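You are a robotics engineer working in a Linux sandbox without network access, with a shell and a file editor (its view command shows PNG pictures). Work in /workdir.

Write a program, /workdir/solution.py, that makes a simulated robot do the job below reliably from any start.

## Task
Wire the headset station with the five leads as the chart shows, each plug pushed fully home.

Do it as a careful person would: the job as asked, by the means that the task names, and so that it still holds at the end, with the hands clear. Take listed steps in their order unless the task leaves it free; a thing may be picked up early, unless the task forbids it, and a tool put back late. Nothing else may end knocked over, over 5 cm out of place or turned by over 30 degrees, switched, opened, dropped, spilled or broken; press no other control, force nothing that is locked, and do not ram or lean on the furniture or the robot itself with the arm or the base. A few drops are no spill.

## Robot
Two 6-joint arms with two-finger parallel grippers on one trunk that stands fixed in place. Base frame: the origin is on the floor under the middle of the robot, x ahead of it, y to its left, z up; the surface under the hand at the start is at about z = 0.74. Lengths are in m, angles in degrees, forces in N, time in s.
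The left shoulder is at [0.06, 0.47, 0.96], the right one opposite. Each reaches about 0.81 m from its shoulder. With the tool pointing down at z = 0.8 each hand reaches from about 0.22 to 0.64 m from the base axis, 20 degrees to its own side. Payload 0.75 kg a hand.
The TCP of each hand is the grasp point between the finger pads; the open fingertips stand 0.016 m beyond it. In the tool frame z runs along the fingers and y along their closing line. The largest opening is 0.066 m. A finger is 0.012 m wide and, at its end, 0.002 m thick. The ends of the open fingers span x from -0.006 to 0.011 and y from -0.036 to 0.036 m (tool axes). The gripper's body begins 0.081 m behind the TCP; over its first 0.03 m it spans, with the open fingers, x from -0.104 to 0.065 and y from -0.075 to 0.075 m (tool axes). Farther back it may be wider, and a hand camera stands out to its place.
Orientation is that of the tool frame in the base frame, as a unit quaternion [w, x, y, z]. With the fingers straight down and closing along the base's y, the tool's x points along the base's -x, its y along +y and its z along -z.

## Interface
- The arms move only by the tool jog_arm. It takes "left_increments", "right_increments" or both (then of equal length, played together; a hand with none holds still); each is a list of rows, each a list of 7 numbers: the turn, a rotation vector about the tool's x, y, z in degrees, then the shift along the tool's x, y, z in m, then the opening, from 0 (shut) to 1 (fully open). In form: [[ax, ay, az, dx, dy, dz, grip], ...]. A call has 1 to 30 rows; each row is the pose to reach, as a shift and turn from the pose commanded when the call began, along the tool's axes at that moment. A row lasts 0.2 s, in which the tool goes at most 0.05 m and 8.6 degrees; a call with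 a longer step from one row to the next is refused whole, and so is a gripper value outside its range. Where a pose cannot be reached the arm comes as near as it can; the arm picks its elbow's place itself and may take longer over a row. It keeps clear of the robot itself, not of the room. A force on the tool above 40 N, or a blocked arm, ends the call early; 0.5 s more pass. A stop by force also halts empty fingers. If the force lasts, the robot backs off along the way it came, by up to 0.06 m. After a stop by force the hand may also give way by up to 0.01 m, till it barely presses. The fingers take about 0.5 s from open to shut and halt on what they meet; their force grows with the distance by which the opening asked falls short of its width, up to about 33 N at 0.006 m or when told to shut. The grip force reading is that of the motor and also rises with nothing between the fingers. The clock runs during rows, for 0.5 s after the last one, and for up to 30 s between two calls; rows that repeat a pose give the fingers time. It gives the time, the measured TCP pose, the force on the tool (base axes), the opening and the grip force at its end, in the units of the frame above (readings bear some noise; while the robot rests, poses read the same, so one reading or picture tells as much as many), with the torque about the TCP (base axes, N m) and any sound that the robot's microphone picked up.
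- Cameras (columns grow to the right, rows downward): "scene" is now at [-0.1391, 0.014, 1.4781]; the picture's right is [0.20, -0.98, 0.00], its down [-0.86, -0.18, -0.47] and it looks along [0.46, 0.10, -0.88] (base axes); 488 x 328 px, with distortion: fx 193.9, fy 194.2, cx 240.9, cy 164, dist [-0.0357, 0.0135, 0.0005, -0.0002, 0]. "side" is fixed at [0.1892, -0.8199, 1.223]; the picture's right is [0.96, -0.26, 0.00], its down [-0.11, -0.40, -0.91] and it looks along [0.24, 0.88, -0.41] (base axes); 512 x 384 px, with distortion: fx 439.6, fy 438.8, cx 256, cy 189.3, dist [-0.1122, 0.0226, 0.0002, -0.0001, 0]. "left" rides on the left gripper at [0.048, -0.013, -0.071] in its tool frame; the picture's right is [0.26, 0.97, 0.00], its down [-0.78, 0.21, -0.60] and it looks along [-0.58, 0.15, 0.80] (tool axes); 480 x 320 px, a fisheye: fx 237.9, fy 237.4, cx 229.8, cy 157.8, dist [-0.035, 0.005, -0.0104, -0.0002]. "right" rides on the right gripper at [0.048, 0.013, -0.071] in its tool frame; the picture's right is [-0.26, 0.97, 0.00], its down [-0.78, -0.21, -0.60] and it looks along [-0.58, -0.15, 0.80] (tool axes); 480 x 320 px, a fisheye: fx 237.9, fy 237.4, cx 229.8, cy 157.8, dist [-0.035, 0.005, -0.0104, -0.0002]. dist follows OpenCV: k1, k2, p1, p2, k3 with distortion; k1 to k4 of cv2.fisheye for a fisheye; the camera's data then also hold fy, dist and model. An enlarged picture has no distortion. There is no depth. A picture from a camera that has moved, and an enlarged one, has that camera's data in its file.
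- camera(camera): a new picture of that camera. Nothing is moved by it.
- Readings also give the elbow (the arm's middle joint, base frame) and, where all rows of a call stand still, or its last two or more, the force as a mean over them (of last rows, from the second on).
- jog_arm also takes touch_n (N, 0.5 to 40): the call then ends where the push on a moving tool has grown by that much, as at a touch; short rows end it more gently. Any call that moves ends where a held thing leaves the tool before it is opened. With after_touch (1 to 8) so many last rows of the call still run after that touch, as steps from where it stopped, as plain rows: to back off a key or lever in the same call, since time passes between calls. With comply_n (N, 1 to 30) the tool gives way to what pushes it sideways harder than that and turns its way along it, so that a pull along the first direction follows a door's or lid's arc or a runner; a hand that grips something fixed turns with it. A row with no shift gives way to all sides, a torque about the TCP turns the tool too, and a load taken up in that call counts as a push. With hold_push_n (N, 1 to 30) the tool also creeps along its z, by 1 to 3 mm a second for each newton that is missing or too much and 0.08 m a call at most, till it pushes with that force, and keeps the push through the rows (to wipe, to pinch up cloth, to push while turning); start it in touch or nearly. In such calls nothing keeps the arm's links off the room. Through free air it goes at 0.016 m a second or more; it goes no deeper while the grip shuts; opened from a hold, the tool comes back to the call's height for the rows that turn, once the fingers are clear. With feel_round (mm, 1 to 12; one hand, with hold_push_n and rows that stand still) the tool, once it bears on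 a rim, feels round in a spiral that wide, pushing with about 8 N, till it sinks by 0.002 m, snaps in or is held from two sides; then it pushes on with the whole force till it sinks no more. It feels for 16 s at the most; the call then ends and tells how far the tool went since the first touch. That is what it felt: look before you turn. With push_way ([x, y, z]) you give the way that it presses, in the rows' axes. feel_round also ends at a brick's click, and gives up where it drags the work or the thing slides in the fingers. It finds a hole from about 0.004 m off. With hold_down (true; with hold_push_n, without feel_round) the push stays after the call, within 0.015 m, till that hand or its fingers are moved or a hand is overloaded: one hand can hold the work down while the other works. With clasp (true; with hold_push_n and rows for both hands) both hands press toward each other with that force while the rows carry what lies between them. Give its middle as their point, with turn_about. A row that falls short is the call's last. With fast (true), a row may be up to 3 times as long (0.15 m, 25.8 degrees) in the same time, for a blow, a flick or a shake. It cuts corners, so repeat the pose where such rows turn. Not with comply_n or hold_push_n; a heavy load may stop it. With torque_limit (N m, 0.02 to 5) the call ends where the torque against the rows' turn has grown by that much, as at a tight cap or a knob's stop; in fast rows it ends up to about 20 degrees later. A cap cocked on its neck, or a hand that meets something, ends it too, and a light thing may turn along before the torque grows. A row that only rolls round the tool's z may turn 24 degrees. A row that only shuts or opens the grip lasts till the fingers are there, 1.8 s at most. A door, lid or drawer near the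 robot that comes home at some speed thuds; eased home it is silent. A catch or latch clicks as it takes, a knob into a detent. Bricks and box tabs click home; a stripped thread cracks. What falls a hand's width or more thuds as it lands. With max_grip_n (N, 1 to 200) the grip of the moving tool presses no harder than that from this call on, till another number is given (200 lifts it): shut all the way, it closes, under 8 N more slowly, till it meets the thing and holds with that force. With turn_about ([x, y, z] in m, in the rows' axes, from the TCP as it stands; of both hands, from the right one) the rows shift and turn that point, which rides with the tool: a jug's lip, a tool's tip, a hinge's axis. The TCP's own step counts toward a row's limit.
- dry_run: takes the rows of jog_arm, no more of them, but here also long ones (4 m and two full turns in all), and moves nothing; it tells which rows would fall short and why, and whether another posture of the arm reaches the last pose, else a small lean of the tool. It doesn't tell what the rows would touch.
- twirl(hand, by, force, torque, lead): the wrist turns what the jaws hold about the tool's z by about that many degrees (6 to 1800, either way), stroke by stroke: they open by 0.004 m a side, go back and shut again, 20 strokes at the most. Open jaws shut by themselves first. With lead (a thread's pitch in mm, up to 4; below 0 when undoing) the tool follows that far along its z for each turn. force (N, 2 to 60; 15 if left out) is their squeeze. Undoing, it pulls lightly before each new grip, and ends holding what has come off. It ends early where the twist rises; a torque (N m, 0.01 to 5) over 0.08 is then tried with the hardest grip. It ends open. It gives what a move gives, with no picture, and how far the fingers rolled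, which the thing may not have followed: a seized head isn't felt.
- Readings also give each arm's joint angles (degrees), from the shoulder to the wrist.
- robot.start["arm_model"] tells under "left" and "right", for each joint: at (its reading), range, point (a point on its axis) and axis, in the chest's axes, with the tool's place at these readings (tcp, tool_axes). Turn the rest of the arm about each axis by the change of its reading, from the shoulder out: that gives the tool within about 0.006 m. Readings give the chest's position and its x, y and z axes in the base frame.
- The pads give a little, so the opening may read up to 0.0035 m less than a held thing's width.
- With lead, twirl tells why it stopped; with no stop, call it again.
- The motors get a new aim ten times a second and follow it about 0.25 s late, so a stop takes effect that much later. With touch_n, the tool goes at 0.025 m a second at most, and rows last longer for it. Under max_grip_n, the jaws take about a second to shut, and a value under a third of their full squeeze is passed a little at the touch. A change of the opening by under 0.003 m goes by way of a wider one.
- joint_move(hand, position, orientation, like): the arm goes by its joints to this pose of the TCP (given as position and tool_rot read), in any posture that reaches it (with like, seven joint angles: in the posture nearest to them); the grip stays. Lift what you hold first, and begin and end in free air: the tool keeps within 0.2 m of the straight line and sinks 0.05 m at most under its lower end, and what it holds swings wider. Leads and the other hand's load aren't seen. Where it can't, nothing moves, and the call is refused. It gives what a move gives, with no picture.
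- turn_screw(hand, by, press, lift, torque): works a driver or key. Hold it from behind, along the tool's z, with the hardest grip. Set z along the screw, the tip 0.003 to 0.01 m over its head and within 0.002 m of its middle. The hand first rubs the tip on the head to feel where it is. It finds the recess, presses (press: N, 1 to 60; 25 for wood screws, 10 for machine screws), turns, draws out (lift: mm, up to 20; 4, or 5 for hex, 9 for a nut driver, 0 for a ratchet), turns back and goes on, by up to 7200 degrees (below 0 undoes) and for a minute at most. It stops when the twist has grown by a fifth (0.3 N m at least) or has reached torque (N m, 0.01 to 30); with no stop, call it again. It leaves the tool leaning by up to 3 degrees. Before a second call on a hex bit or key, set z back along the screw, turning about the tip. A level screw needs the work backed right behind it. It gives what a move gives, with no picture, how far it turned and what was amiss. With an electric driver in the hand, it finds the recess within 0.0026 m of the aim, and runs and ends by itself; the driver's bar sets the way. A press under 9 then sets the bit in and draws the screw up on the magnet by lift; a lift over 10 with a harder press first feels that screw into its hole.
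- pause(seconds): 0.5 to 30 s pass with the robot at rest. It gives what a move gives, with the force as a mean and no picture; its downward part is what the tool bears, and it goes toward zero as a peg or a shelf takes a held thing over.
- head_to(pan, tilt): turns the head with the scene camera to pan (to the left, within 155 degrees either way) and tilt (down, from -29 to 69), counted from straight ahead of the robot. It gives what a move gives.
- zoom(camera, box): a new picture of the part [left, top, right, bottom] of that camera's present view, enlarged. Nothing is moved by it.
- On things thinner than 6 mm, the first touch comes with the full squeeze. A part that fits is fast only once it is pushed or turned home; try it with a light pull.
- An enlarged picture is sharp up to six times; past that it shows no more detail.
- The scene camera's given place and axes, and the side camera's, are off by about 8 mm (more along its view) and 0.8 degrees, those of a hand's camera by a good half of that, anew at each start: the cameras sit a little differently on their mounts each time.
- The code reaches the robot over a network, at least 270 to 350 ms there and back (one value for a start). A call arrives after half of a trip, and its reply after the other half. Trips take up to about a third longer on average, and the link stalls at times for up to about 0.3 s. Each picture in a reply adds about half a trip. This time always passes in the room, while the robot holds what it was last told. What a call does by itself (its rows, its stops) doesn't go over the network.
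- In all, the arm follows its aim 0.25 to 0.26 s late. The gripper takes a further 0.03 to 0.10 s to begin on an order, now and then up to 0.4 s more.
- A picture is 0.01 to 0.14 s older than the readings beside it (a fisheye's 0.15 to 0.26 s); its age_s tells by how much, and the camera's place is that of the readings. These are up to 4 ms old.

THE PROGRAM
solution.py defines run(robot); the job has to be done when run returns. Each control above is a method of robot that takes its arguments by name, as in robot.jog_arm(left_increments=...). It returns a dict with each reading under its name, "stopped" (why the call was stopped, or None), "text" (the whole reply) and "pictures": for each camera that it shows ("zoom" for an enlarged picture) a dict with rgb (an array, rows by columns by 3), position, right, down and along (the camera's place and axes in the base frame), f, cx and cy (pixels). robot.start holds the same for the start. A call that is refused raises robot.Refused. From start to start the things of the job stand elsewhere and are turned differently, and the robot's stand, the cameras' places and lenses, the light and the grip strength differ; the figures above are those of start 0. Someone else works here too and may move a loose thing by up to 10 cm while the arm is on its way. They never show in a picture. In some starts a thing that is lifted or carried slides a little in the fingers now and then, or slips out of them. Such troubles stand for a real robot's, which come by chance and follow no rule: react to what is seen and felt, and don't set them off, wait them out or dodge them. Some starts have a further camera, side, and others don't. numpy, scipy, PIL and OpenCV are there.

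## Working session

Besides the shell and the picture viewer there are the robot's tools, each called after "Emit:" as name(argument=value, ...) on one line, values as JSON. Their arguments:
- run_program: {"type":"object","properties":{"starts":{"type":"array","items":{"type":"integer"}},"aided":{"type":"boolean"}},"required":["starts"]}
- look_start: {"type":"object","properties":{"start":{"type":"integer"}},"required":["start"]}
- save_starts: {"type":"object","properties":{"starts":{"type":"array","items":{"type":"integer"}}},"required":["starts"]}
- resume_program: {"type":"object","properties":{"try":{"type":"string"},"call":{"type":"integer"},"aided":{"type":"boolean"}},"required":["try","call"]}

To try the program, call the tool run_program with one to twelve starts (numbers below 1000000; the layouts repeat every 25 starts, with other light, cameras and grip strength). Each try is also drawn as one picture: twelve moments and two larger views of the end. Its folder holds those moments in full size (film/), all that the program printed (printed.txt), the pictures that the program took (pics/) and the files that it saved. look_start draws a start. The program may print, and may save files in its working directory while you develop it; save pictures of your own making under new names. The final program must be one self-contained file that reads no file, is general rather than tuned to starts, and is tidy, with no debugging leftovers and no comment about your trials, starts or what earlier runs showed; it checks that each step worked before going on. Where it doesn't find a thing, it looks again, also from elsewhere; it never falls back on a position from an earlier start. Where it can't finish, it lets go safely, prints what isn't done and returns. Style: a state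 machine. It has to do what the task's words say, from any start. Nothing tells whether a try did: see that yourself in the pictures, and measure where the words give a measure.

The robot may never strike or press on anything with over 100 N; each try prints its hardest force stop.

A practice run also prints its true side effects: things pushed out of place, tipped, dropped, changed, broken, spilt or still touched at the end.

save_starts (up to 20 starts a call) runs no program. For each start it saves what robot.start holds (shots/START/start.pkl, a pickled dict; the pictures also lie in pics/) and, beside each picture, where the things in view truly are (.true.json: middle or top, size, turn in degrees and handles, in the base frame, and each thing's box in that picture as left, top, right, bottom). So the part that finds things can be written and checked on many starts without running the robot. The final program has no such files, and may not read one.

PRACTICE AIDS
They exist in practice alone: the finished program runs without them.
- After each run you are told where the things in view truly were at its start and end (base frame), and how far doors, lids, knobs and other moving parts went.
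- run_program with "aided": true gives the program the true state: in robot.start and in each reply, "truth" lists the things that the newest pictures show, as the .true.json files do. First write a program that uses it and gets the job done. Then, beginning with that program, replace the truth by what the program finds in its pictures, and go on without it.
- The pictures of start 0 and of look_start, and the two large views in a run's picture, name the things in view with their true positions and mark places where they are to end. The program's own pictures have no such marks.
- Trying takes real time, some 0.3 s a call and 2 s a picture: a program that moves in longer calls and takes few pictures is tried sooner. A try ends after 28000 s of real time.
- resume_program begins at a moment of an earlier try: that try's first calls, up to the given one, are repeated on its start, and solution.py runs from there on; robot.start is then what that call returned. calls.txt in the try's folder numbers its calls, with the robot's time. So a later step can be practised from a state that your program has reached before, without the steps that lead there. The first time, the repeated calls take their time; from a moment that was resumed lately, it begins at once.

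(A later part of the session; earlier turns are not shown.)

```bash
cd /workdir; cat src/35_hand.py src/40_plugs.py src/42_station.py src/45_table.py
```

```text
# ---------------------------------------------------------------------------------------------
# The fingers as their camera sees them: convex solids in the tool frame, in mm, shut
# ---------------------------------------------------------------------------------------------

FULL_OPENING = 0.066
FINGER = np.array([[4.9, -0.2, 16], [-4.9, -0.2, 16], [4.9, 1.2, 16], [-4.9, 1.2, 16],
                   [16.1, 5.7, -40], [-25.1, 5.5, -40], [16.7, 26, -40], [-25.1, 26, -40]])
KNUCKLE = np.array([[x, y, z] for y in (5.5, 29) for x, z in
                    ((15.5, -37), (21, -43), (24.5, -47), (26.3, -50.5), (26, -54), (21, -59), (-31, -59), (-25, -40))])
KNUCKLE_BASE = np.array(list(itertools.product((-31, 20), (7, 40), (-57, -70))))


def fingers(width, parts=(FINGER, KNUCKLE, KNUCKLE_BASE)):
    return [(part * MM + [0, width / 2, 0]) * [1, side, 1] for part in parts for side in (-1, 1)]


def fit_mount(view, told, width):
    """Where a hand's camera truly sits in the tool frame, from its view of the open fingers; or None."""
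    shade = 60 * np.log(view.grey + 10)

    def model(placed):
        hidden = view.covered([apply(placed, part) for part in fingers(width, (KNUCKLE, KNUCKLE_BASE))], 12)
        return Edges.join([outline(view, placed, finger, hidden, 1) for finger in fingers(width, (FINGER,))])

    def agreement(placed):
        edges = model(placed)
        _, _, offset, contrast = seek_edges(view, shade, placed, edges, 8)
        return np.sum(np.minimum(contrast, 8) * np.exp(-(offset / 6) ** 2)) / (len(offset) + 30)

    expected, shifts = inverse(told), np.arange(-5, 6) * 2.2 * MM
    reaches = np.array([3, 2.5, 2, 1.5, 1, 0.7, 0.5]) * MM
    fits = []
    for depth in np.arange(-3, 4) * 4 * MM:
        start = max((pose([x, y, depth]) @ expected for x in shifts for y in shifts), key=agreement)
        fits.append(fit_edges(view, shade, model, start, expected, spread(8, 0.5), reaches))
    fit = max(fits, key=lambda fit: fit.count * fit.share ** 2)
    return inverse(fit.pose) if fit.share > 0.8 and fit.count > 120 else None


# ---------------------------------------------------------------------------------------------
# The plugs. A plug's frame lies in the middle of its body's front: x along the tip, y to the left
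# ---------------------------------------------------------------------------------------------

BOOT = (9.0, 4.0, 2.8)    # the sleeve behind a plug: its length and its two radii, in mm


@dataclass(frozen=True)
class Plug:
    name: str
    body: tuple           # length, width, height in mm
    tip: tuple
    round: bool = False


USB_A = Plug("USB-A", (32.1, 18, 9.8), (9, 12, 4.5))
USB_C = Plug("USB-C", (29.2, 14, 9), (6.7, 8.3, 2.6))
HDMI = Plug("HDMI", (32.4, 21, 11.2), (8.6, 14, 4.5))
RJ45 = Plug("RJ45", (27.9, 14.4, 12.8), (12.6, 11.7, 8))
BARREL = Plug("barrel", (30, 11.8, 11.8), (9, 5.5, 5.5), True)


def lathed(profile):
    return np.vstack([np.insert(ring(radius, 24), 0, x, axis=1) for x, radius in profile]) * MM


@functools.cache
def plug_solids(plug):
    """A plug's body, tip and boot as convex solids."""
    length, width, _ = plug.body
    boot = lathed([(-length, BOOT[1]), (-length - BOOT[0], BOOT[2])])
    if plug.round:
        body = lathed([(x, width / 2 - inset) for depth, inset in ((0, 1.1), (0.33, 0.33), (1.1, 0))
                       for x in (-depth, depth - length)])
        tip = lathed([(0, plug.tip[1] / 2), (plug.tip[0] - 1.5, plug.tip[1] / 2), (plug.tip[0], plug.tip[1] / 2 - 1)])
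        return body, tip, boot
    radius, corners = 1.7, np.array(list(itertools.product((-1, 1), repeat=3)))
    octant = unit([point for point in itertools.product((0, 0.4, 1), repeat=3) if max(point) == 1])
    body = np.vstack([corner * (np.array(plug.body) / 2 - radius + radius * octant) for corner in corners])
    tip = np.array([[x, y * (plug.tip[1] / 2 - inset), z * (plug.tip[2] / 2 - inset)] for _, y, z in corners[:4]
                    for x, inset in ((0, 0), (plug.tip[0] - 1.8, 0), (plug.tip[0], 0.9))])
    return (body - [length / 2, 0, 0]) * MM, tip * MM, boot


def plug_edges(view, plug, placed):
    body, tip, boot = plug_solids(plug)
    behind_boot = view.covered([apply(placed, boot)], 3)
    on_body = view.covered([apply(placed, body)], 3)
    lead = lathed([(-plug.body[0] - BOOT[0] + 1, 3.2), (-plug.body[0] - BOOT[0] - 8, 5)])
    return Edges.join([outline(view, placed, body, view.hidden | behind_boot, 0),
                       outline(view, placed, tip, view.hidden | on_body, 0, 0.3),
                       outline(view, placed, boot, view.hidden | on_body | view.covered([apply(placed, lead)]), 0)])


def fit_plug(view, plug, start, expected, sigma, reach=3):
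    """A plug's pose in a view, from a start within about reach mm of it."""
    middle = pose([-plug.body[0] / 2 * MM, 0, 0])

    def model(placed):
        edges = plug_edges(view, plug, placed @ inverse(middle))
        edges.points = edges.points - middle[:3, 3]
        return edges

    reaches = np.array([reach, reach, 0.7 * reach, 1.5, 1.2, 0.9, 0.7, 0.5]) * MM
    fit = fit_edges(view, view.smooth, model, start @ middle, expected @ middle, sigma, reaches)
    return Fit(fit.pose @ inverse(middle), fit.share, fit.count, fit.sigma)


def middle_of(plug, placed):
    return apply(placed, [-plug.body[0] / 2 * MM, 0, 0])


def best_fit(fits):
    return max(fits, key=lambda fit: fit.count * fit.share ** 2)


def fit_lying(view, plug, placed):
    """The pose in the base frame of a plug that lies about there, or None if it is no such plug."""
    seen, middle = inverse(view.pose) @ placed, middle_of(plug, inverse(view.pose) @ placed)
    starts = [pose(middle * scale) @ seen for scale in (-0.06, 0, 0.05)]
    fit = best_fit(fit_plug(view, plug, start, seen, spread(15, [2.5, 4, 15])) for start in starts)
    lying = view.pose @ fit.pose
    if fit.share < 0.6 or fit.count < 50 or not -9 * MM < (lying - placed)[2, 3] < 13 * MM:
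        return None
    pitch = -math.degrees(math.asin(lying[2, 0]))
    about_middle = pose(middle_of(plug, lying), turn("zy", heading(lying), pitch if abs(pitch) > 6 else 0))
    return about_middle @ pose([plug.body[0] / 2 * MM, 0, 0])


def squared(held):
    """A plug's pose in the tool frame once the pads have centred it and turned it square."""
    along = unit(held[:3, 0] * [1, 0, 1])
    return pose(held[:3, 3] * [1, 0, 1], np.stack([along, [0, 1, 0], np.cross(along, [0, 1, 0])], axis=1))


def fit_held(view, plug, tool, held):
    """The pose in a view of a plug between the fingers, where it may have slid or swivelled; or None."""
    expected, sigma = tool @ squared(held), spread([3, 0.6, 2], [1, 6, 1])
    fit = fit_plug(view, plug, tool @ held, expected, sigma, 2)
    if fit.share < 0.85:
        middle = pose([-plug.body[0] / 2 * MM, 0, 0])
        starts = [expected @ middle @ pose([x * MM, 0, z * MM], turn("y", pitch)) @ inverse(middle)
                  for x, z in ((0, 0), (4, 0), (-4, 0), (0, -3)) for pitch in (-12, 0, 12)]
        fit = best_fit([fit] + [fit_plug(view, plug, start, expected, 1.5 * sigma) for start in starts])
    return fit if fit.share > 0.6 and fit.count > 40 else None


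def seated_gap(view, plug, home):
    """By how many mm a plug in a socket falls short of the front; None if there is no plug in it."""
    starts = [home @ pose([-gap * MM, 0, 0]) for gap in np.arange(0, plug.tip[0], 3)]
    fit = best_fit(fit_plug(view, plug, start, start, spread([5, 0.3, 0.3], 2), 2) for start in starts)
    return -(inverse(home) @ fit.pose)[0, 3] / MM if fit.share > 0.6 and fit.count > 40 else None


# ---------------------------------------------------------------------------------------------
# The station: the chart, and what is known of the devices and sockets
# ---------------------------------------------------------------------------------------------

@dataclass(frozen=True)
class Socket:
    colour: str
    device: Device
    port: Port
    plug: Plug

    def __str__(self):
        return f"{self.colour} lead, {self.device.name} {self.port.label}"


CHART = tuple(Socket(colour, DEVICES[name], DEVICES[name].port(label), plug) for colour, name, label, plug in (
    ("white", "charger", "INPUT", USB_C), ("white", "power supply", "USB", USB_A),
    ("red", "power supply", "DC", BARREL), ("red", "link unit", "DC", BARREL),
    ("black", "link unit", "VIDEO", HDMI), ("black", "mini computer", "VIDEO", HDMI),
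    ("blue", "link unit", "USB", USB_A), ("blue", "mini computer", "USB", USB_A),
    ("yellow", "mini computer", "LAN", RJ45), ("yellow", "router", "LAN", RJ45)))

DEVICE_GAP = 0.045        # between neighbours in the row, roughly
ANTENNAS = np.array([[0.06, -0.04, 0.0], [0.1, 0.04, 0.1]])
PLATFORM = np.array([[-0.3, -0.7, 0.0], [0.175, 0.7, 0.85]])


def partner(socket):
    return next(other for other in CHART if other.colour == socket.colour and other != socket)


def case(device):
    """The lowest and the highest corner of a device's case, in its frame."""
    depth, width, height = np.array(device.size) * MM
    return np.array([[0, -width / 2, -SOCKET_HEIGHT], [depth, width / 2, height - SOCKET_HEIGHT]])


def envelope(plug):
    """The same for a plug's body and boot."""
    length, width, height = np.array(plug.body) * MM
    return np.array([[-length - BOOT[0] * MM, -width / 2, -height / 2], [0, width / 2, height / 2]])


class Station:
    def __init__(self, link_middle):
        """Begins with a guess at the row of devices, from the middle of the link unit."""
        link = DEVICES["link unit"]
        widths = np.array([device.size[1] * MM + DEVICE_GAP for device in DEVICES.values()])
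        places = dict(zip(DEVICES.values(), widths / 2 - np.cumsum(widths)))
        self.fronts = {device: pose(link_middle + [-link.size[0] / 2 * MM, y - places[link], 0])
                       for device, y in places.items()}
        self.found = set()        # devices whose front a hand camera has measured
        self.filled = set()       # sockets with a plug in them

    def locate(self, device, front):
        """Notes a measured front, and shifts along with it the devices that are still guessed."""
        shift = (front - self.fronts[device])[:3, 3]
        for other in set(self.fronts) - self.found:
            self.fronts[other] = pose(shift) @ self.fronts[other]
        self.fronts[device] = front
        self.found.add(device)

    def home(self, socket):
        """The pose of a plug that is fully home in a socket."""
        return self.fronts[socket.device] @ pose([0, socket.port.y * MM, 0])

    def boxes(self, apart_from=None):
        """What stands on the table: the frame and the two corners of each thing's box."""
        return ([(front, case(device)) for device, front in self.fronts.items()]
                + [(self.home(socket), envelope(socket.plug)) for socket in self.filled - {apart_from}])

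    def solids(self):
        margin = np.array([[-1, -3, -1], [1, 3, 3]]) * MM
        return [apply(frame, box(*(corners + margin).T)) for frame, corners in self.boxes()]

    def clearance(self, points, apart_from=None):
        """How near the points come to a device, a seated plug or the robot's platform."""
        nearest = math.inf
        for frame, (low, high) in self.boxes(apart_from) + [(self.fronts[DEVICES["router"]], ANTENNAS), (pose(), PLATFORM)]:
            local = apply(inverse(frame), points)
            nearest = min(nearest, np.maximum(low - local, local - high).max(axis=1).min())
        return nearest

    def gap(self, places):
        """How far each place on the table lies from the nearest device."""
        gaps = []
        for device, front in self.fronts.items():
            local, (low, high) = apply(inverse(front), places)[..., :2], case(device)[:, :2]
            gaps.append(np.linalg.norm(np.maximum(np.maximum(low - local, local - high), 0), axis=-1))
        return np.min(gaps, axis=0)

    def faces(self, places):
        """Which places lie on the part of the table before the devices."""
        x, y, _ = np.array([front[:3, 3] for front in self.fronts.values()])[::-1].T
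        return (places[..., 0] < np.interp(places[..., 1], y, x) + 0.008) & (np.abs(places[..., 1] - y.mean()) < 0.52)

    def lane(self):
        """The x up to which a plug can be carried along the row."""
        return min(front[0, 3] for front in self.fronts.values()) - 0.055


# ---------------------------------------------------------------------------------------------
# Finding things on the table
# ---------------------------------------------------------------------------------------------

@functools.cache
def plug_probes(plug):
    """Points of a lying plug, from its middle: on its body, along its lead, clear of it, ahead of it."""
    length, width, height = np.array(plug.body) * [0.5, 0.5, 0.5 if not plug.round else 0.2]
    body = box(np.linspace(2.5 - length, length - 2.5, 5), (1.8 - width, 0, width - 1.8), [height])
    lead = box(-length - np.array([3, 6, 10, 14, 19]), (-1.3, 0, 1.3), [1])
    ahead = box(length + plug.tip[0] + np.array([2, 5, 8, 11]), (-1.3, 0, 1.3), [0])
    clear = np.vstack([box(np.linspace(2 - length, length - 2, 4), (-width - 3, width + 3), (-height, height)),
                       box((-length - 4, -length - 8), (-7.5, 7.5), (-height, height)),
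                       box([length + 3.5], (1 - width, width - 1), (-height, height))])
    return [(points * MM).astype(np.float32) for points in (body, lead, clear, ahead)]


def plug_score(body, lead, clear, ahead):
    """How well the tints at the probes agree with a plug, from 0 to 1; a row for each pose."""
    level = np.maximum(body.mean(axis=1, keepdims=True), 1.0)

    def share(values, gain):
        return np.minimum(gain * values / level, 1).mean(axis=1)

    lead, ahead = (values.reshape(len(values), -1, 3).max(axis=2) for values in (lead, ahead))
    clear = clear.reshape(len(clear), -1, 2).min(axis=2)
    return share(body, 1.15) * (0.55 + 0.45 * share(lead, 1.5)) - share(clear, 1) - 0.15 * share(ahead, 1)


class Tabletop:
    """What a view shows of the table: for each colour of lead, how surely each pixel has it."""

    def __init__(self, view, station, nearest):
        """Nearest: the least x at which the view shows the table."""
        self.view = view
        places = view.on_level(TABLE)
        solids = [apply(inverse(view.pose), solid) for solid in station.solids()]
        hidden = view.hidden | view.covered([solid for solid in solids if solid[:, 2].min() > 0.01], 2)
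        self.seen = (hidden == 0) & (places[..., 0] > nearest) & station.faces(places)
        red, green, blue = np.moveaxis(self.contrast(station.gap(places)), -1, 0)
        light, chroma = (red + green + blue) / 3, np.maximum(np.abs(red - green), np.abs(blue - green))

        def above(value, low, high, most=1.0):
            return np.clip((value - low) / (high - low), 0, most)

        self.tints = {"blue": above(blue - red, 0.3, 0.6, 1.5),
                      "red": above(red - green, 0.3, 0.6, 1.5),
                      "yellow": above(green - blue, 0.35, 0.7, 1.5) * above(green - red, -0.6, -0.4),
                      "white": above(light, 0.08, 0.24, 2.5) * above(-chroma, -0.3, -0.15),
                      "black": above(-light, 0.25, 0.55, 4.0) * above(-chroma, -0.4, -0.25)}
        self.anything = (np.max(list(self.tints.values()), axis=0).clip(0, 1) * self.seen).astype(np.float32)

    def contrast(self, gap):
        """The logarithm of each pixel's colour less that of the table, which darkens toward the devices."""
        logs, known = np.log(self.view.smooth + 6), self.seen[::4, ::4]
        if known.sum() < 20:
            return 0 * logs
        u, v = np.meshgrid(np.linspace(-0.5, 0.5, self.view.width), np.linspace(-0.5, 0.5, self.view.height))
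        terms = np.stack([1 + 0 * u, u, v, u * u, u * v, v * v, np.exp(-gap / 0.012), np.exp(-gap / 0.04)], axis=-1)
        rows, values = terms[::4, ::4][known], logs[::4, ::4][known]
        usual = np.vstack([np.median(values, axis=0), np.zeros((5, 3)), np.full((2, 3), -0.15)])
        shading, firmness = usual, np.diag([0, 1, 1, 3, 3, 3, 1, 1])
        for tolerance in (0.3, 0.2, 0.15, 0.1, 0.1):
            weight = 1 / (1 + (np.linalg.norm(values - rows @ shading, axis=1, keepdims=True) / tolerance) ** 2) ** 2
            shading = np.linalg.solve(rows.T @ (rows * weight) + firmness, rows.T @ (values * weight) + firmness @ usual)
        return (logs - terms @ shading).astype(np.float32)

    def clutter(self, points):
        """The share of these points of the base frame behind which a lead or plug shows."""
        return float(sample(self.anything, self.view.pixels_of(points)[None]).mean())

    def plugs(self, colour, plug):
        """Likely poses of such plugs lying on the table, best first, each after its score."""
        view, level = self.view, TABLE + plug.body[2] / 2 * MM
        tint = np.where(self.seen, self.tints[colour], 0.45).astype(np.float32)
        thick = cv2.distanceTransform((tint > 0.5).astype(np.uint8), cv2.DIST_L2, 3)
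        v, u = np.nonzero((thick >= cv2.dilate(thick, np.ones((5, 5)))) & (thick > 1))
        places = view.on_level(level, np.stack([u, v], axis=1))
        radii = thick[v, u] * apply(inverse(view.pose), places)[:, 2] / view.f
        seeds = []
        for index in np.argsort(-radii):
            if 3 * MM < radii[index] < 25 * MM and all(np.linalg.norm(places[index] - seed) > 10 * MM for seed in seeds):
                seeds.append(places[index])
        shifts = box(range(-14, 15, 2), range(-14, 15, 2), [0]) * MM
        turns = np.array([turn("z", yaw) for yaw in range(0, 360, 6)])
        found = []
        for seed in seeds[:14]:
            values = []
            for probes in plug_probes(plug):
                pixels = view.pixels_of((seed + shifts)[:, None, None] + (turns @ probes.T).transpose(0, 2, 1))
                values.append(sample(tint, pixels.reshape(-1, len(probes), 2)))
            score = plug_score(*values) + np.tile(0.03 * (turns[:, 0, 0] - 1), len(shifts))
            for _ in range(2):
                shift, way = divmod(int(score.argmax()), len(turns))
                found.append((float(score.max()), pose(seed + shifts[shift], turns[way])))
                score[np.repeat(np.linalg.norm(shifts - shifts[shift], axis=1) < 11 * MM, len(turns))] = 0
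        return distinct([(score, middle @ pose([plug.body[0] / 2 * MM, 0, 0])) for score, middle in found], plug)


def distinct(found, plug):
    """Of scored poses of a plug, the likely ones, best first, without those that overlap a better one."""
    def overlap(one, other):
        along, across, _ = apply(inverse(one), middle_of(plug, other)) / MM
        return abs(along + plug.body[0] / 2) < 0.8 * plug.body[0] and abs(across) < 0.75 * plug.body[1]

    best = []
    for score, placed in sorted(found, key=lambda item: -item[0]):
        if score > 0.35 and not any(overlap(other, placed) for _, other in best):
            best.append((score, placed))
    return best


def find_link_unit(view):
    """The middle of the blue case in a wide view of the table, or None."""
    places = view.on_level(TABLE + SOCKET_HEIGHT)
    near = (np.abs(places[..., 0] - 0.57) < 0.17) & (np.abs(places[..., 1]) < 0.45)
    logs = np.log(view.smooth + 6)
    blue = logs[..., 2] - logs[..., 0]
    mask = cv2.morphologyEx(((blue > np.median(blue[near]) + 0.35) & near).astype(np.uint8), cv2.MORPH_CLOSE, np.ones((3, 3)))
    contours, _ = cv2.findContours(cv2.morphologyEx(mask, cv2.MORPH_OPEN, np.ones((3, 3))), cv2.RETR_EXTERNAL, cv2.CHAIN_APPROX_SIMPLE)
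    if not contours:
        return None
    moments = cv2.moments(cv2.convexHull(max(contours, key=cv2.contourArea)))
    if moments["m00"] < 0.006 * view.f ** 2:
        return None
    return view.on_level(TABLE + SOCKET_HEIGHT, np.array([moments["m10"], moments["m01"]]) / moments["m00"])
```

```bash
cd /workdir; cat src/50_arm.py src/55_cameras.py src/60_plan.py
```

```text
# ---------------------------------------------------------------------------------------------
# Moving an arm whose joints are soft and stick
# ---------------------------------------------------------------------------------------------

ROW_SHIFT, ROW_TURN = 0.048, 8.3
LAG_DOUBT = np.array([0.07, 0.3, 0.16, 0.08, 0.12, 0.1])      # degrees


def usual_lag(side, joints):
    """By how many degrees each joint trails its command: while its angle falls, and while it rises."""
    reach = np.linalg.norm((apply(forward(side, joints), [0, 0, -HAND_LENGTH]) - shoulder(side))[:2])
    return np.array([[-0.15, -5.2 * reach, -0.7, -0.18, -0.42, -0.28],
                     [0.15, 0.55 - 1.75 * reach, 0.15, 0.18, 0.15, 0.28]])


class Arm:
    """One arm. It learns how its joints trail their commands, and commands them ahead by that much."""

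    def __init__(self, robot, side):
        self.robot, self.side = robot, side
        self.slant = np.eye(3)                # how the tool is truly turned against its reading
        self.extra_lag = np.zeros((2, 6))
        self.lag_doubt = np.diag(np.tile(LAG_DOUBT, 2) ** 2)
        self.heard = ""
        self.read(robot.start)
        self.command = self.reading.copy()
        self.opening = min(self.width, FULL_OPENING)

    @property
    def pose(self):
        return pose(self.reading[:3, 3], self.slant @ self.reading[:3, :3])

    def read(self, reply):
        joints = np.delete(np.array(reply[self.side + "_joint angles"], float), 2)
        slope = jacobian(self.side, joints)[:3]
        gain = slope.T @ np.linalg.inv(slope @ slope.T + np.eye(3) * (0.1 * MM / 0.05) ** 2)
        self.joints = joints + gain @ (reply[self.side + "_position"] - forward(self.side, joints)[:3, 3])
        self.reading = forward(self.side, self.joints)
        self.width = reply[self.side + "_width"]
        self.heard += " ".join(part for part in reply["text"].splitlines() if "heard" in part)

    def swing_to(self, goal):
        """Goes by the joints through free air. After it the commanded pose is known exactly."""
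        x, y, z, w = Rotation.from_matrix(goal[:3, :3]).as_quat().tolist()
        reply = self.robot.joint_move(hand=self.side, position=goal[:3, 3].tolist(), orientation=[w, x, y, z],
                                      like=np.insert(backward(self.side, goal), 2, 0).tolist())
        self.read(reply)
        self.command = self.reading.copy() if reply["stopped"] else goal

    def play(self, poses):
        """Commands these poses as they are, one a row. False if the arm was stopped or fell short."""
        rows = [row for last, goal in zip([self.command] + poses, poses) for row in line(last, goal, ROW_SHIFT, ROW_TURN)]
        for first in range(0, len(rows), 30):
            part = rows[first:first + 30]
            steps = [step_of(inverse(self.command) @ goal) for goal in part]
            grip = float(self.opening / FULL_OPENING)
            increments = [[*np.degrees(step[3:]).tolist(), *step[:3].tolist(), grip] for step in steps]
            reply = self.robot.jog_arm(**{self.side + "_increments": increments})
            self.read(reply)
            self.command = part[-1]
            if reply["stopped"] or "out of reach" in reply["text"]:
                self.command = self.reading.copy()
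                return False
        return True

    def lag(self, joints, ways):
        """The lag of joints that fall (-1), rest (0) or rise (1)."""
        falling, rising = usual_lag(self.side, joints) + self.extra_lag
        return (falling + rising + ways * (rising - falling)) / 2

    def follow(self, path, free=True):
        """Takes the tool itself through these poses and leaves it at ease. Free: it is to touch nothing."""
        joints = [backward(self.side, pose(goal[:3, 3], self.slant.T @ goal[:3, :3])) for goal in path]
        joints = np.unwrap([self.joints] + joints, period=360, axis=0)
        steps = np.diff(joints, axis=0)
        ways = np.sign(steps) * (np.abs(steps) * len(path) > 0.03)
        aims = [there + self.lag(there, way) for there, way in zip(joints, [ways[0], *ways])]
        aims += [aims[-1]] * 2 + [joints[-1] + self.lag(joints[-1], 0)]
        done = self.play([forward(self.side, angles) for angles in aims])
        travel = min(np.abs(steps[:, :3]).sum(axis=0).max() / 20, 1.0)
        self.lag_doubt += np.diag(np.tile(LAG_DOUBT, 2) * (0.12 + 0.5 * travel)) ** 2
        if done and free:
            self.learn(joints[-1] - self.joints, ways[-1] * (ways[-1] * steps[-5:].sum(axis=0) > 0.06))
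        return done

    def learn(self, short, ways):
        seen = np.hstack([np.diag(ways < 0), np.diag(ways > 0)]).astype(float)
        blur = np.linalg.pinv(jacobian(self.side, self.joints)) * spread(0.25, 0.05)
        noise = blur @ blur.T + np.diag(np.where(ways == 0, 2.0, 0.03) ** 2)
        gain = self.lag_doubt @ seen.T @ np.linalg.inv(seen @ self.lag_doubt @ seen.T + noise)
        self.extra_lag += np.clip((gain @ short).reshape(2, 6), -2.5 * LAG_DOUBT, 2.5 * LAG_DOUBT)
        self.extra_lag = np.clip(self.extra_lag, -4 * LAG_DOUBT, 4 * LAG_DOUBT)
        self.lag_doubt -= gain @ seen @ self.lag_doubt

    def move(self, goal, shift=0.02, free=True):
        return self.follow(line(self.pose, goal, shift), free)

    def travel(self, goal, height, shift=0.035):
        """Goes up to a height, across, and down to the goal. True if it came near."""
        def raised(tool):
            return pose([0, 0, max(height - tool[2, 3], 0)]) @ tool

        for _ in range(3):
            up, over = raised(self.pose), raised(goal)
            path = line(self.pose, up) + [up] if distance(self.pose, up) > 4 * MM else []
            path += sweep(self.side, up, over, shift)
            path += [over] + line(over, goal, 0.015) if distance(over, goal) > 4 * MM else []
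            self.follow(path)
            if distance(self.pose, goal) < 12 * MM:
                return True
        return False

    def grip(self, opening, rows=3):
        self.opening = min(max(opening, 0.0), FULL_OPENING)
        return self.play([self.command] * rows)


# ---------------------------------------------------------------------------------------------
# The cameras: on each hand, and on the head
# ---------------------------------------------------------------------------------------------

def enlarge(robot, camera, point, size):
    """A view round a point of a camera's own frame, so many pixels of its whole picture wide."""
    lens = robot.start["pictures"][camera]
    off_axis = math.atan2(math.hypot(*point[:2]), point[2])
    height, width = lens["rgb"].shape[:2]
    if camera in SIDE:
        radius, shape = off_axis * np.polyval([*lens["dist"][::-1], 1], off_axis ** 2), np.array([1, 1])
    else:
        radius = math.tan(off_axis) * np.polyval([*lens["dist"][1::-1], 1], math.tan(off_axis) ** 2)
        shape = np.array([1, height / width])
    half = shape * size / 2
    middle = np.clip([lens["cx"], lens["cy"]] + lens["f"] * radius * unit(point[:2]), half, [width, height] - half)
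    return View(robot.zoom(camera=camera, box=[*(middle - half).tolist(), *(middle + half).tolist()])["pictures"]["zoom"])


class Hand(Arm):
    """An arm with its camera."""

    def __init__(self, robot, side):
        super().__init__(robot, side)
        self.mount = inverse(self.pose) @ View(robot.start["pictures"][side]).pose
        self.slant_doubt, self.slant_joints = np.full(2, math.radians(3) ** 2), self.joints

    def look(self, point, size):
        """A view round a point of the base frame, with the fingers marked as hiding it."""
        view = enlarge(self.robot, self.side, apply(inverse(self.pose @ self.mount), point), size)
        view.pose = self.pose @ self.mount
        view.hidden = view.covered([apply(inverse(self.mount), part) for part in fingers(self.width)], view.f / 80)
        return view

    def set_upright(self, fit):
        """Corrects the slant by a fit of something that stands upright, and returns that thing's pose."""
        up = (self.pose @ self.mount @ fit.pose)[:3, 2]
        self.slant_doubt += (0.04 * np.radians(np.abs(self.joints - self.slant_joints).max())) ** 2
        gain = self.slant_doubt / (self.slant_doubt + fit.sigma[3:5] ** 2 + math.radians(0.5) ** 2)
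        self.slant = Rotation.from_rotvec([gain[0] * up[1], -gain[1] * up[0], 0]).as_matrix() @ self.slant
        self.slant_doubt, self.slant_joints = self.slant_doubt * (1 - gain), self.joints
        return self.pose @ self.mount @ fit.pose


class Head:
    """The scene camera, turned to the table."""

    def __init__(self, robot, pan, tilt):
        self.robot = robot
        robot.head_to(pan=pan, tilt=tilt)
        self.wide = enlarge(robot, "scene", [0, 0, 1], 300)
        self.pose = self.wide.pose

    def look(self, point, breadth):
        """A view round a point of the base frame that spans about that breadth there."""
        seen = apply(inverse(self.pose), point)
        view = enlarge(self.robot, "scene", seen, self.robot.start["pictures"]["scene"]["f"] * breadth / seen[2])
        view.pose = self.pose
        return view

    def align(self, believed, measured):
        """Turns the camera's pose so that what seemed to lie at one point lies at the other."""
        eye = self.pose[:3, 3]
        swing = Rotation.from_rotvec(np.cross(unit(believed - eye), unit(measured - eye)))
        self.pose = pose(eye, swing.as_matrix() @ self.pose[:3, :3])


# ---------------------------------------------------------------------------------------------
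# Planning: which hand takes a plug, how it holds it, and where it brings it
# ---------------------------------------------------------------------------------------------

TILTS = range(-24, 43, 3)
OVERSHOOT = 4 * MM        # how far beyond home a plug is commanded; the soft arm turns it into some 20 N
LEAD_SPAN = 0.27          # a plug is put down no farther than this from its seated other end


@dataclass(frozen=True)
class Hold:
    side: str
    tilt: float           # degrees by which the fingers lean toward the plug's tip
    back: float           # where they cross the plug, as a share of its body from the front

    def tool(self, plug):
        """The tool in the plug's frame, the fingertips just clear of what the plug lies on."""
        tilt = math.radians(self.tilt)
        height = 5 * abs(math.sin(tilt)) + 0.7 - plug.body[2] / 2
        fingertips = np.array([-self.back * plug.body[0] - height * math.tan(tilt), 0, height]) * MM
        return aim(fingertips, 0, self.tilt) @ pose([0, 0, -0.016])


@functools.cache
def hand_points(opening):
    """Points on the surface of a hand that is open by so many mm, in the tool frame."""
    shares = np.linspace(0, 1, 9)[:, None, None]
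    finger = (FINGER[:4] * (1 - shares) + FINGER[4:] * shares).reshape(-1, 3)
    body = box(np.linspace(-104, 65, 7), np.linspace(-75, 75, 7), (-81, -111)) * MM
    return np.vstack([*fingers(opening * MM, (finger, KNUCKLE)), body, box((35, 62), (-25, 25), [-68]) * MM])


def pose_cost(station, side, tool, opening, apart_from=None):
    """How awkward a tool pose is, for the arm and for what stands near; infinite if it won't do."""
    cost = strain(side, tool)
    if cost == math.inf:
        return cost
    room = station.clearance(apply(tool, hand_points(opening)), apart_from)
    return cost + max(1 - room / (8 * MM), 0) ** 2 if room > 1 * MM else math.inf


def hold_cost(station, socket, hold, placed):
    return pose_cost(station, hold.side, placed @ hold.tool(socket.plug), socket.plug.body[1] + 10, socket)


def holds():
    """All ways to hold a plug, each after a small cost for how far it is from the best."""
    return [(((tilt - 21) / 45) ** 2 + abs(back - 0.55), Hold(side, tilt, back))
            for side in SIDE for tilt in TILTS for back in (0.55, 0.72)]


def seating_costs(station, socket):
    """The holds with which a plug can be pushed into a socket, and their costs."""
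    pushed = pose([OVERSHOOT, 0, 0])
    costs = {hold: cost + hold_cost(station, socket, hold, station.home(socket) @ pose([1 * MM, 0, 0]))
             + strain(hold.side, station.home(socket) @ pushed @ hold.tool(socket.plug)) / 4
             for cost, hold in holds() if hold.tilt > 0}
    return {hold: cost for hold, cost in costs.items() if cost < math.inf}


@dataclass
class Plan:
    cost: float
    hold: Hold
    spot: np.ndarray      # where the plug is put down on the way; None if it goes to its socket


def direct_plans(station, socket, lying, seating):
    plans = [Plan(cost + hold_cost(station, socket, hold, lying), hold, None) for hold, cost in seating.items()]
    return [plan for plan in plans if plan.cost < math.inf]


def relay_plans(station, socket, lying, seating, tables):
    """Plans that put the plug down on a clear spot from which a hand can bring it to its socket."""
    plug, home = socket.plug, station.home(socket)
    picks = [(cost + hold_cost(station, socket, hold, lying), hold) for cost, hold in holds()]
    picks = [(cost, hold) for cost, hold in picks if cost < math.inf]
    room = box(np.arange(-56, 15, 3), np.arange(-21, 22, 3), [0]) * MM
    plans = []
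    for x, y in itertools.product(np.arange(0.36, station.lane() - 0.02, 0.02), np.arange(-0.42, 0.5, 0.02)):
        spot = pose([x, y, TABLE + plug.body[2] / 2 * MM])
        if partner(socket) in station.filled and distance(spot, station.home(partner(socket))) > LEAD_SPAN:
            continue
        onward = min([cost + strain(hold.side, spot @ hold.tool(plug)) for hold, cost in seating.items()
                      if hold.tilt % 2 == 0] + [6.0])
        there, hold = min(((cost + strain(hold.side, spot @ hold.tool(plug)), hold) for cost, hold in picks),
                          key=lambda item: item[0], default=(math.inf, None))
        if there < math.inf and hold_cost(station, socket, hold, spot) < math.inf:
            clutter = max(table.clutter(apply(spot, room)) for table in tables)
            way = distance(lying, spot) + distance(spot, home)
            plans.append(Plan(there + onward + 4 * clutter + way, hold, spot))
    return plans


def finger_gaps(table, plug, lying, hold):
    """For the right and the left finger: the gap to the plug at which it meets least, and how much it meets."""
    half, length = plug.body[1] / 2, -hold.back * plug.body[0]
    result = []
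    for side in (-1, 1):
        def met(gap):
            swept = box(length + np.arange(-8, 7, 1.5), side * (half + np.arange(1.2, gap + 3.1, 0.6)), [0])
            return table.clutter(apply(lying, swept * MM))

        result.append(min((met(gap) * (gap + 2) / 6 + 0.02 * (5 - gap), gap) for gap in (1.8, 3, 5))[::-1])
    return result
```

```bash
cd /workdir; cat src/70_wiring.py src/90_run.py
```

```text
# ---------------------------------------------------------------------------------------------
# The job, as a state machine: each state returns the next one
# ---------------------------------------------------------------------------------------------

ORDER = ("yellow", "black", "white", "red", "blue")
CRUISE = 0.86             # height of an empty hand's TCP on its way
CARRY = 0.812             # the same with a plug
PATIENCE = 8              # setbacks before a socket is given up


def up(millimetres):
    return pose([0, 0, millimetres * MM])


def ahead(millimetres):
    return pose([millimetres * MM, 0, 0])


def parking(side):
    return aim([0.25, 0.45 * SIDE[side], 1.0], 0, 10)


class Wiring:
    def __init__(self, robot):
        self.robot = robot
        self.hands = {side: Hand(robot, side) for side in SIDE}
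        self.head = self.station = None
        self.tables = []                          # the head's latest views of the table
        self.setbacks = Counter()                 # for each socket
        self.relays = Counter()                   # for each socket: how often its plug was put down on the way
        self.empty_places = []                    # (plug, place) where a hand has looked in vain
        self.checked = set()                      # sockets seen to be right since the last plug was moved
        self.socket = self.plan = self.lying = None
        self.held = None                          # the pose of the plug in the tool frame
        self.sighted = None                       # which hand has last measured which socket
        self.pushes = 0                           # with the plug now held

    def run(self):
        state = self.calibrate
        while state is not None:
            state = state()

    # ----- helpers

    @property
    def hand(self):
        return self.hands[self.plan.hold.side]

    def park(self, *sides):
        for side in sides:
            hand = self.hands[side]
            if distance(hand.pose, parking(side)) > 0.03:
                hand.travel(parking(side), CRUISE, 0.045)

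    def use(self, side):
        """One hand, with the other out of its way."""
        self.park(*(other for other in SIDE if other != side))
        return self.hands[side]

    def setback(self, what):
        self.setbacks[self.socket] += 1
        print(f"{self.socket}: {what}")

    def open_sockets(self):
        return [socket for socket in CHART if socket not in self.station.filled and socket.device in self.station.found
                and self.setbacks[socket] < PATIENCE]

    def viewpoint(self, target, sides=tuple(SIDE)):
        """The easiest hand and tool pose for a look at a front from above and before it."""
        options = [(side, aim(target[:3, 3] + [-back, 0, 0.065], 0, tilt), abs(tilt - 24) / 60 + 8 * (back - 0.03))
                   for side in sides for tilt in range(12, 41, 4) for back in (0.03, 0.05)]
        return min(options, key=lambda option: option[2] + pose_cost(self.station, *option[:2], 66))[:2]

    def see_front(self, hand, device, port, sure, size, masked=()):
        """Looks at a port and measures the front it is in. Returns the view and the fit, None if there is none."""
        front = self.station.fronts[device]
        view = hand.look(apply(front, [0, port.y * MM, 0.004]), size)
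        seated = [self.station.home(socket) for socket in self.station.filled if socket.device == device]
        fingers_only = view.hidden
        view.hidden = fingers_only | view.covered([apply(inverse(view.pose) @ home, box(*envelope(HDMI).T))
                                                   for home in [*seated, *masked]], view.f / 60)
        fit = fit_face(view, device, port, inverse(view.pose) @ front, sure)
        view.hidden = fingers_only
        if fit is not None:
            at_port = pose([0, port.y * MM, 0])
            measured = levelled(hand.set_upright(fit) @ at_port)
            if device in self.station.found:
                trust = 1 / (1 + (fit.sigma[5] / math.radians(0.7)) ** 2)
                measured = pose(measured[:3, 3], turn("z", heading(front) + trust * (heading(measured) - heading(front))))
            self.station.locate(device, measured @ inverse(at_port))
            view.pose = hand.pose @ hand.mount
        return view, fit

    def see_lying(self, size, within):
        """Looks for the plug near where it is thought to lie. Returns what the view shows of the table, or None."""
        plug, hand = self.socket.plug, self.hand
        view = hand.look(middle_of(plug, self.lying), size)
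        table = Tabletop(view, self.station, 0.2)
        found = [(score - 5 * miss, placed) for score, placed in table.plugs(self.socket.colour, plug)
                 if (miss := np.linalg.norm(middle_of(plug, placed) - middle_of(plug, self.lying))) < within]
        for _, placed in sorted(found, key=lambda item: -item[0])[:3]:
            fit = fit_lying(view, plug, placed)
            if fit is not None:
                self.lying = fit
                return table
        return None

    def see_held(self):
        """Measures the plug in the fingers and, where it shows between them, the socket. False if the plug is gone."""
        plug, hand, socket = self.socket.plug, self.hand, self.socket
        if abs(hand.width - plug.body[1] * MM) > 3 * MM:
            return False
        view = hand.look(apply(hand.pose @ self.held, [-0.004, 0, 0]), 170)
        fit = fit_held(view, plug, inverse(hand.mount), self.held)
        if fit is not None:
            self.held = hand.mount @ fit.pose
        view.hidden |= view.covered([apply(inverse(hand.mount) @ self.held, solid) for solid in plug_solids(plug)], view.f / 120)
        place = fit_port(view, socket.device, socket.port, inverse(view.pose) @ self.station.fronts[socket.device])
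        if place is not None:
            shift = apply(view.pose, place) - self.station.home(socket)[:3, 3]
            self.station.fronts[socket.device] = pose(shift) @ self.station.fronts[socket.device]
        return True

    def make_plan(self, socket, lying, keep=None):
        """The best plan for a plug that lies there, or None. A plan to keep wins where it is nearly as good."""
        def rank(plan):
            kept = keep is not None and (plan.hold.side, plan.spot is None) == (keep.hold.side, keep.spot is None)
            return plan.cost + (plan.spot is not None) * (1 + self.relays[socket]) - 0.5 * kept

        seating = seating_costs(self.station, socket)
        plans = direct_plans(self.station, socket, lying, seating)
        if min(map(rank, plans), default=math.inf) > min(seating.values(), default=0) + 1 + self.relays[socket]:
            plans += relay_plans(self.station, socket, lying, seating, self.tables)
        return min(plans, key=rank) if plans and seating else None

    def let_go(self):
        """Opens the fingers a little and lifts them clear."""
        hand = self.hand
        hand.grip(max(hand.opening, hand.width + 9 * MM))
        hand.move(up(22) @ hand.pose @ up(-12), 0.008)
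        self.held = None

    # ----- states

    def calibrate(self):
        """Each hand finds out where its camera sits, from a view of its fingers against the table."""
        for side, hand in self.hands.items():
            hand.opening = FULL_OPENING
            hand.swing_to(parking(side))
            for x, y in ((0.31, 0.42), (0.36, 0.47), (0.33, 0.3)):
                hand.travel(aim([x, y * SIDE[side], 0.84], 0, -5), CRUISE)
                view = hand.look(hand.pose[:3, 3], 300)
                view.hidden[:] = 0
                mount = fit_mount(view, hand.mount, hand.width)
                if mount is not None:
                    hand.mount = mount
                    break
            self.park(side)
        return self.find_devices

    def find_devices(self):
        """The head finds the row; the hands measure each front in it."""
        for pan, tilt in ((0, 48), (0, 42), (12, 52), (-12, 52)):
            self.head = Head(self.robot, pan, tilt)
            middle = find_link_unit(self.head.wide)
            if middle is not None:
                break
        else:
            print("The link unit is nowhere to be seen.")
            return None
        self.station = Station(middle)
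        link, waiting = DEVICES["link unit"], list(DEVICES.values())
        order = [2, 1, 0, 3, 4] if middle[1] > 0 else [2, 3, 4, 1, 0]
        for device in (waiting[index] for index in order):
            port = device.ports[len(device.ports) // 2]
            for shift in ((0, 0, 0), (-0.02, 0.03, 0.01), (-0.02, -0.03, 0.01), (-0.04, 0, 0.03)):
                side, tool = self.viewpoint(pose(shift) @ self.station.fronts[device] @ pose([-0.01, port.y * MM, 0.01]))
                hand = self.use(side)
                hand.travel(tool, CRUISE)
                if self.see_front(hand, device, port, False, 250)[1] is not None:
                    break
        if link in self.station.found:
            self.head.align(middle, apply(self.station.fronts[link], case(link).mean(axis=0)))
        return self.survey

    def survey(self):
        """With both hands out of the picture, the head looks over the table."""
        if not self.open_sockets():
            return self.check_all
        self.park(*SIDE)
        y = self.station.fronts[DEVICES["link unit"]][1, 3]
        self.tables = [Tabletop(self.head.look([0.41, y + shift, TABLE], 0.62), self.station, 0.275) for shift in (0.24, -0.24)]
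        return self.choose

    def choose(self):
        """Picks the next socket and the plug for it: a lead that is begun comes first."""
        sockets = self.open_sockets()
        first = min(sockets, key=lambda socket: (self.setbacks[socket] // 3, partner(socket) not in self.station.filled,
                                                 not self.relays[socket], ORDER.index(socket.colour)))
        ends = [socket for socket in sockets if socket.colour == first.colour]
        jobs = []
        for socket, lying in self.pair_up(ends):
            plan = self.make_plan(socket, lying)
            if plan is not None:
                clutter = max(sum(met for _, met in finger_gaps(table, socket.plug, lying, plan.hold)) for table in self.tables)
                way = distance(lying, self.station.home(socket)) + distance(lying, self.station.home(partner(socket)))
                jobs.append((plan.cost + (plan.spot is not None) + clutter + 3 * way + self.setbacks[socket], socket, lying, plan))
        if not jobs:
            self.socket = first
            return self.search
        _, self.socket, self.lying, self.plan = min(jobs, key=lambda job: job[0])
        return self.sight_socket

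    def pair_up(self, ends):
        """For the open sockets of one lead, the poses of the plugs that the latest views show for them."""
        found = {}
        for plug in {socket.plug for socket in ends}:
            seen = distinct([item for table in self.tables for item in table.plugs(ends[0].colour, plug)], plug)
            found[plug] = [placed for _, placed in seen if not any(
                kind == plug and np.linalg.norm(middle_of(plug, placed) - place) < 12 * MM for kind, place in self.empty_places)]
        if len(found) == 2:
            large, small = sorted(found, key=lambda plug: -plug.body[1])
            found[small] = [placed for placed in found[small] if not any(
                np.linalg.norm(middle_of(small, placed) - middle_of(large, other)) < 9 * MM for other in found[large][:1])]
            return [(socket, found[socket.plug][0]) for socket in ends if found[socket.plug]]
        return list(zip(ends, sorted(found[ends[0].plug][:len(ends)], key=lambda placed: -placed[1, 3])))

    def search(self):
        """No plug is in sight, or none can be taken: the hands look over the table from above."""
        self.setback("no plug to be had in the views so far")
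        self.empty_places = self.empty_places if self.setbacks[self.socket] % 2 else []
        middle = self.station.fronts[DEVICES["link unit"]][1, 3]
        self.tables = []
        for y in middle + np.arange(0.39, -0.4, -0.13):
            hand = self.use("left" if y > 0 else "right")
            hand.opening = FULL_OPENING
            hand.travel(aim([0.36 + 0.03 * (self.setbacks[self.socket] % 3), y, 0.92], 0, 0), CRUISE)
            self.tables.append(Tabletop(hand.look([0.37, y, TABLE], 290), self.station, 0.2))
        return self.choose if self.open_sockets() else self.check_all

    def sight_socket(self):
        """The open hand measures the socket from the posture in which it will bring the plug."""
        socket, hold = self.socket, self.plan.hold
        hand = self.use(hold.side)
        if self.plan.spot is not None or self.sighted == (hold.side, socket):
            return self.sight_plug
        hand.opening = 0.05
        for shift in ((-0.035, 0, 0.022), (-0.05, 0, 0.04)):
            hand.travel(pose(shift) @ self.station.home(socket) @ hold.tool(socket.plug), CRUISE)
            if any(self.see_front(hand, socket.device, socket.port, sure, 200)[1] for sure in (True, False)):
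                self.sighted = (hold.side, socket)
                return self.sight_plug
        self.setback("the socket can't be made out")
        return self.survey

    def sight_plug(self):
        """From above the plug the hand measures how it lies, and the plan is made again for that."""
        plug, hand = self.socket.plug, self.hand
        hand.opening = 0.06
        hand.travel(up(70) @ levelled(self.lying) @ self.plan.hold.tool(plug), CRUISE)
        thought = middle_of(plug, self.lying)
        if self.see_lying(240, 0.12) is None:
            self.empty_places.append((plug, thought))
            self.setback("no such plug where it seemed to lie")
            return self.survey
        plan = self.make_plan(self.socket, self.lying, self.plan)
        if plan is None:
            self.setback("the plug can't be reached")
            return self.survey
        changed = (plan.hold.side, plan.spot is None) != (self.plan.hold.side, self.plan.spot is None)
        self.plan = plan
        return self.sight_socket if changed else self.grasp

    def grasp(self):
        """A last look from close above; then the fingers go down on both sides of the plug and shut."""
        plug, hand, hold = self.socket.plug, self.hand, self.plan.hold
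        hand.opening = (plug.body[1] + 22) * MM
        above = up(27) @ levelled(self.lying) @ hold.tool(plug)
        if distance(hand.pose, above) > 0.06 or np.abs(backward(hold.side, above) - hand.joints).max() > 25:
            hand.travel(above, CRUISE)
        else:
            hand.move(above, 0.012)
        table = self.see_lying(170, 0.02)
        if table is None:
            self.setback("the plug is no longer there")
            return self.survey
        (right, _), (left, _) = finger_gaps(table, plug, self.lying, hold)
        hand.opening = (plug.body[1] + right + left) * MM
        goal = self.lying @ pose([0, (left - right) / 2 * MM, 0]) @ hold.tool(plug)
        hand.follow(line(hand.pose, up(14) @ goal, 0.006) + line(up(14) @ goal, up(9) @ goal, 0.003))
        for _ in range(2):
            hand.move(goal, 0.004)
            if (hand.pose - goal)[2, 3] < 1.2 * MM:
                break
        if (hand.pose - goal)[2, 3] > 3.5 * MM:
            self.setback("the fingers don't get down beside the plug")
            self.let_go()
            return self.survey
        self.checked.clear()
        lying = inverse(hand.pose) @ self.lying
        hand.grip(0, 5)
        if abs(hand.width - (plug.body[1] - 0.9) * MM) > 1.8 * MM:
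            self.setback("the fingers have not shut on the plug's sides")
            self.let_go()
            return self.survey
        self.held = squared(lying)
        self.pushes = 0
        return self.carry

    def carry(self):
        """Draws the plug back from the devices, lifts it, and brings it before its socket or over its spot."""
        plug, hand, spot = self.socket.plug, self.hand, self.plan.spot
        in_lane = pose([min(self.station.lane() - (hand.pose @ self.held)[0, 3], 0), 0, 0]) @ hand.pose
        hand.follow(line(hand.pose, up(6) @ hand.pose, 0.003) + line(up(6) @ hand.pose, up(16) @ in_lane, 0.01), False)
        if spot is not None:
            hand.travel(up(8) @ spot @ inverse(self.held), CARRY, 0.022)
            return self.put_down
        before = self.station.home(self.socket) @ ahead(-plug.tip[0] - 22) @ inverse(self.held)
        hand.travel(up(4) @ ahead(-16) @ before, CARRY, 0.022)
        hand.move(before, 0.004)
        return self.align

    def put_down(self):
        hand = self.hand
        hand.move(up(1) @ self.plan.spot @ inverse(self.held), 0.003, False)
        self.let_go()
        self.relays[self.socket] += 1
        self.empty_places = []
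        return self.survey

    def align(self):
        """Brings the tip to just before the socket, by what the camera sees of both."""
        plug, hand = self.socket.plug, self.hand
        for look in range(5):
            if not self.see_held():
                self.setback("the plug has slipped out of the fingers")
                self.let_go()
                return self.survey
            home, tip = self.station.home(self.socket), ahead(plug.tip[0])
            miss = (inverse(home) @ hand.pose @ self.held @ tip)[:3, 3] / MM
            if look and miss[0] > -7 and np.hypot(*miss[1:]) < 0.6 + 0.15 * look:
                break
            ready = home @ ahead(-plug.tip[0] - 4) @ inverse(self.held)
            if miss[0] > -12:
                hand.move(ahead(-14) @ hand.pose, 0.005)
            run_up = ahead(-9) @ ready
            hand.follow(line(hand.pose, run_up, 0.004) + line(run_up, ready, 0.003))
        return self.push

    def push(self):
        """Enters the tip lightly; if it goes in, pushes on till the plug snaps home."""
        plug, hand, home = self.socket.plug, self.hand, self.station.home(self.socket)
        hand.heard = ""
        self.pushes += 1

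        def press(depth):
            hand.move(home @ ahead(depth) @ inverse(self.held), 0.002, False)
            return (inverse(home) @ hand.pose @ self.held)[0, 3] / MM

        entered = press(4.5 - plug.tip[0]) > 2.2 - plug.tip[0]
        for extra in (0, 2.5) if entered else ():
            press(OVERSHOOT / MM + extra)
            if "snap" in hand.heard:
                return self.release
        if self.pushes >= 5:
            return self.release if entered else self.give_back
        hand.move(home @ ahead(-plug.tip[0] - 20) @ inverse(self.held), 0.004)
        return self.align

    def give_back(self):
        """The plug doesn't go in as it is held: it is put down to be taken anew."""
        self.setback("the plug doesn't enter")
        hand, plug = self.hand, self.socket.plug
        hand.move(ahead(-45) @ hand.pose, 0.008)
        plans = [plan for plan in relay_plans(self.station, self.socket, hand.pose @ self.held,
                                              seating_costs(self.station, self.socket), self.tables)
                 if plan.hold.side == hand.side and strain(hand.side, plan.spot @ inverse(self.held)) < math.inf]
        below = levelled(hand.pose @ self.held)
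        below[2, 3] = TABLE + plug.body[2] / 2 * MM
        self.plan.spot = min(plans, key=lambda plan: plan.cost).spot if plans else ahead(-20) @ below
        self.sighted = None
        return self.carry

    def release(self):
        self.let_go()
        self.station.filled.add(self.socket)
        self.empty_places = []
        return self.inspect

    def inspect(self):
        """Looks whether the plug's body lies against the front."""
        socket = self.socket
        side, tool = self.viewpoint(self.station.home(socket) @ pose([0.005, 0, -0.008]), [self.plan.hold.side])
        hand = self.use(side)
        hand.opening = 0.06
        hand.travel(tool, CRUISE - 0.03)
        view, face = self.see_front(hand, socket.device, socket.port, True, 190)
        gap = None if face is None else seated_gap(view, socket.plug, face.pose @ pose([0, socket.port.y * MM, 0]))
        self.checked.add(socket)
        return self.survey

    def check_all(self):
        self.park(*SIDE)
        return None


def run(robot):
    Wiring(robot).run()
```

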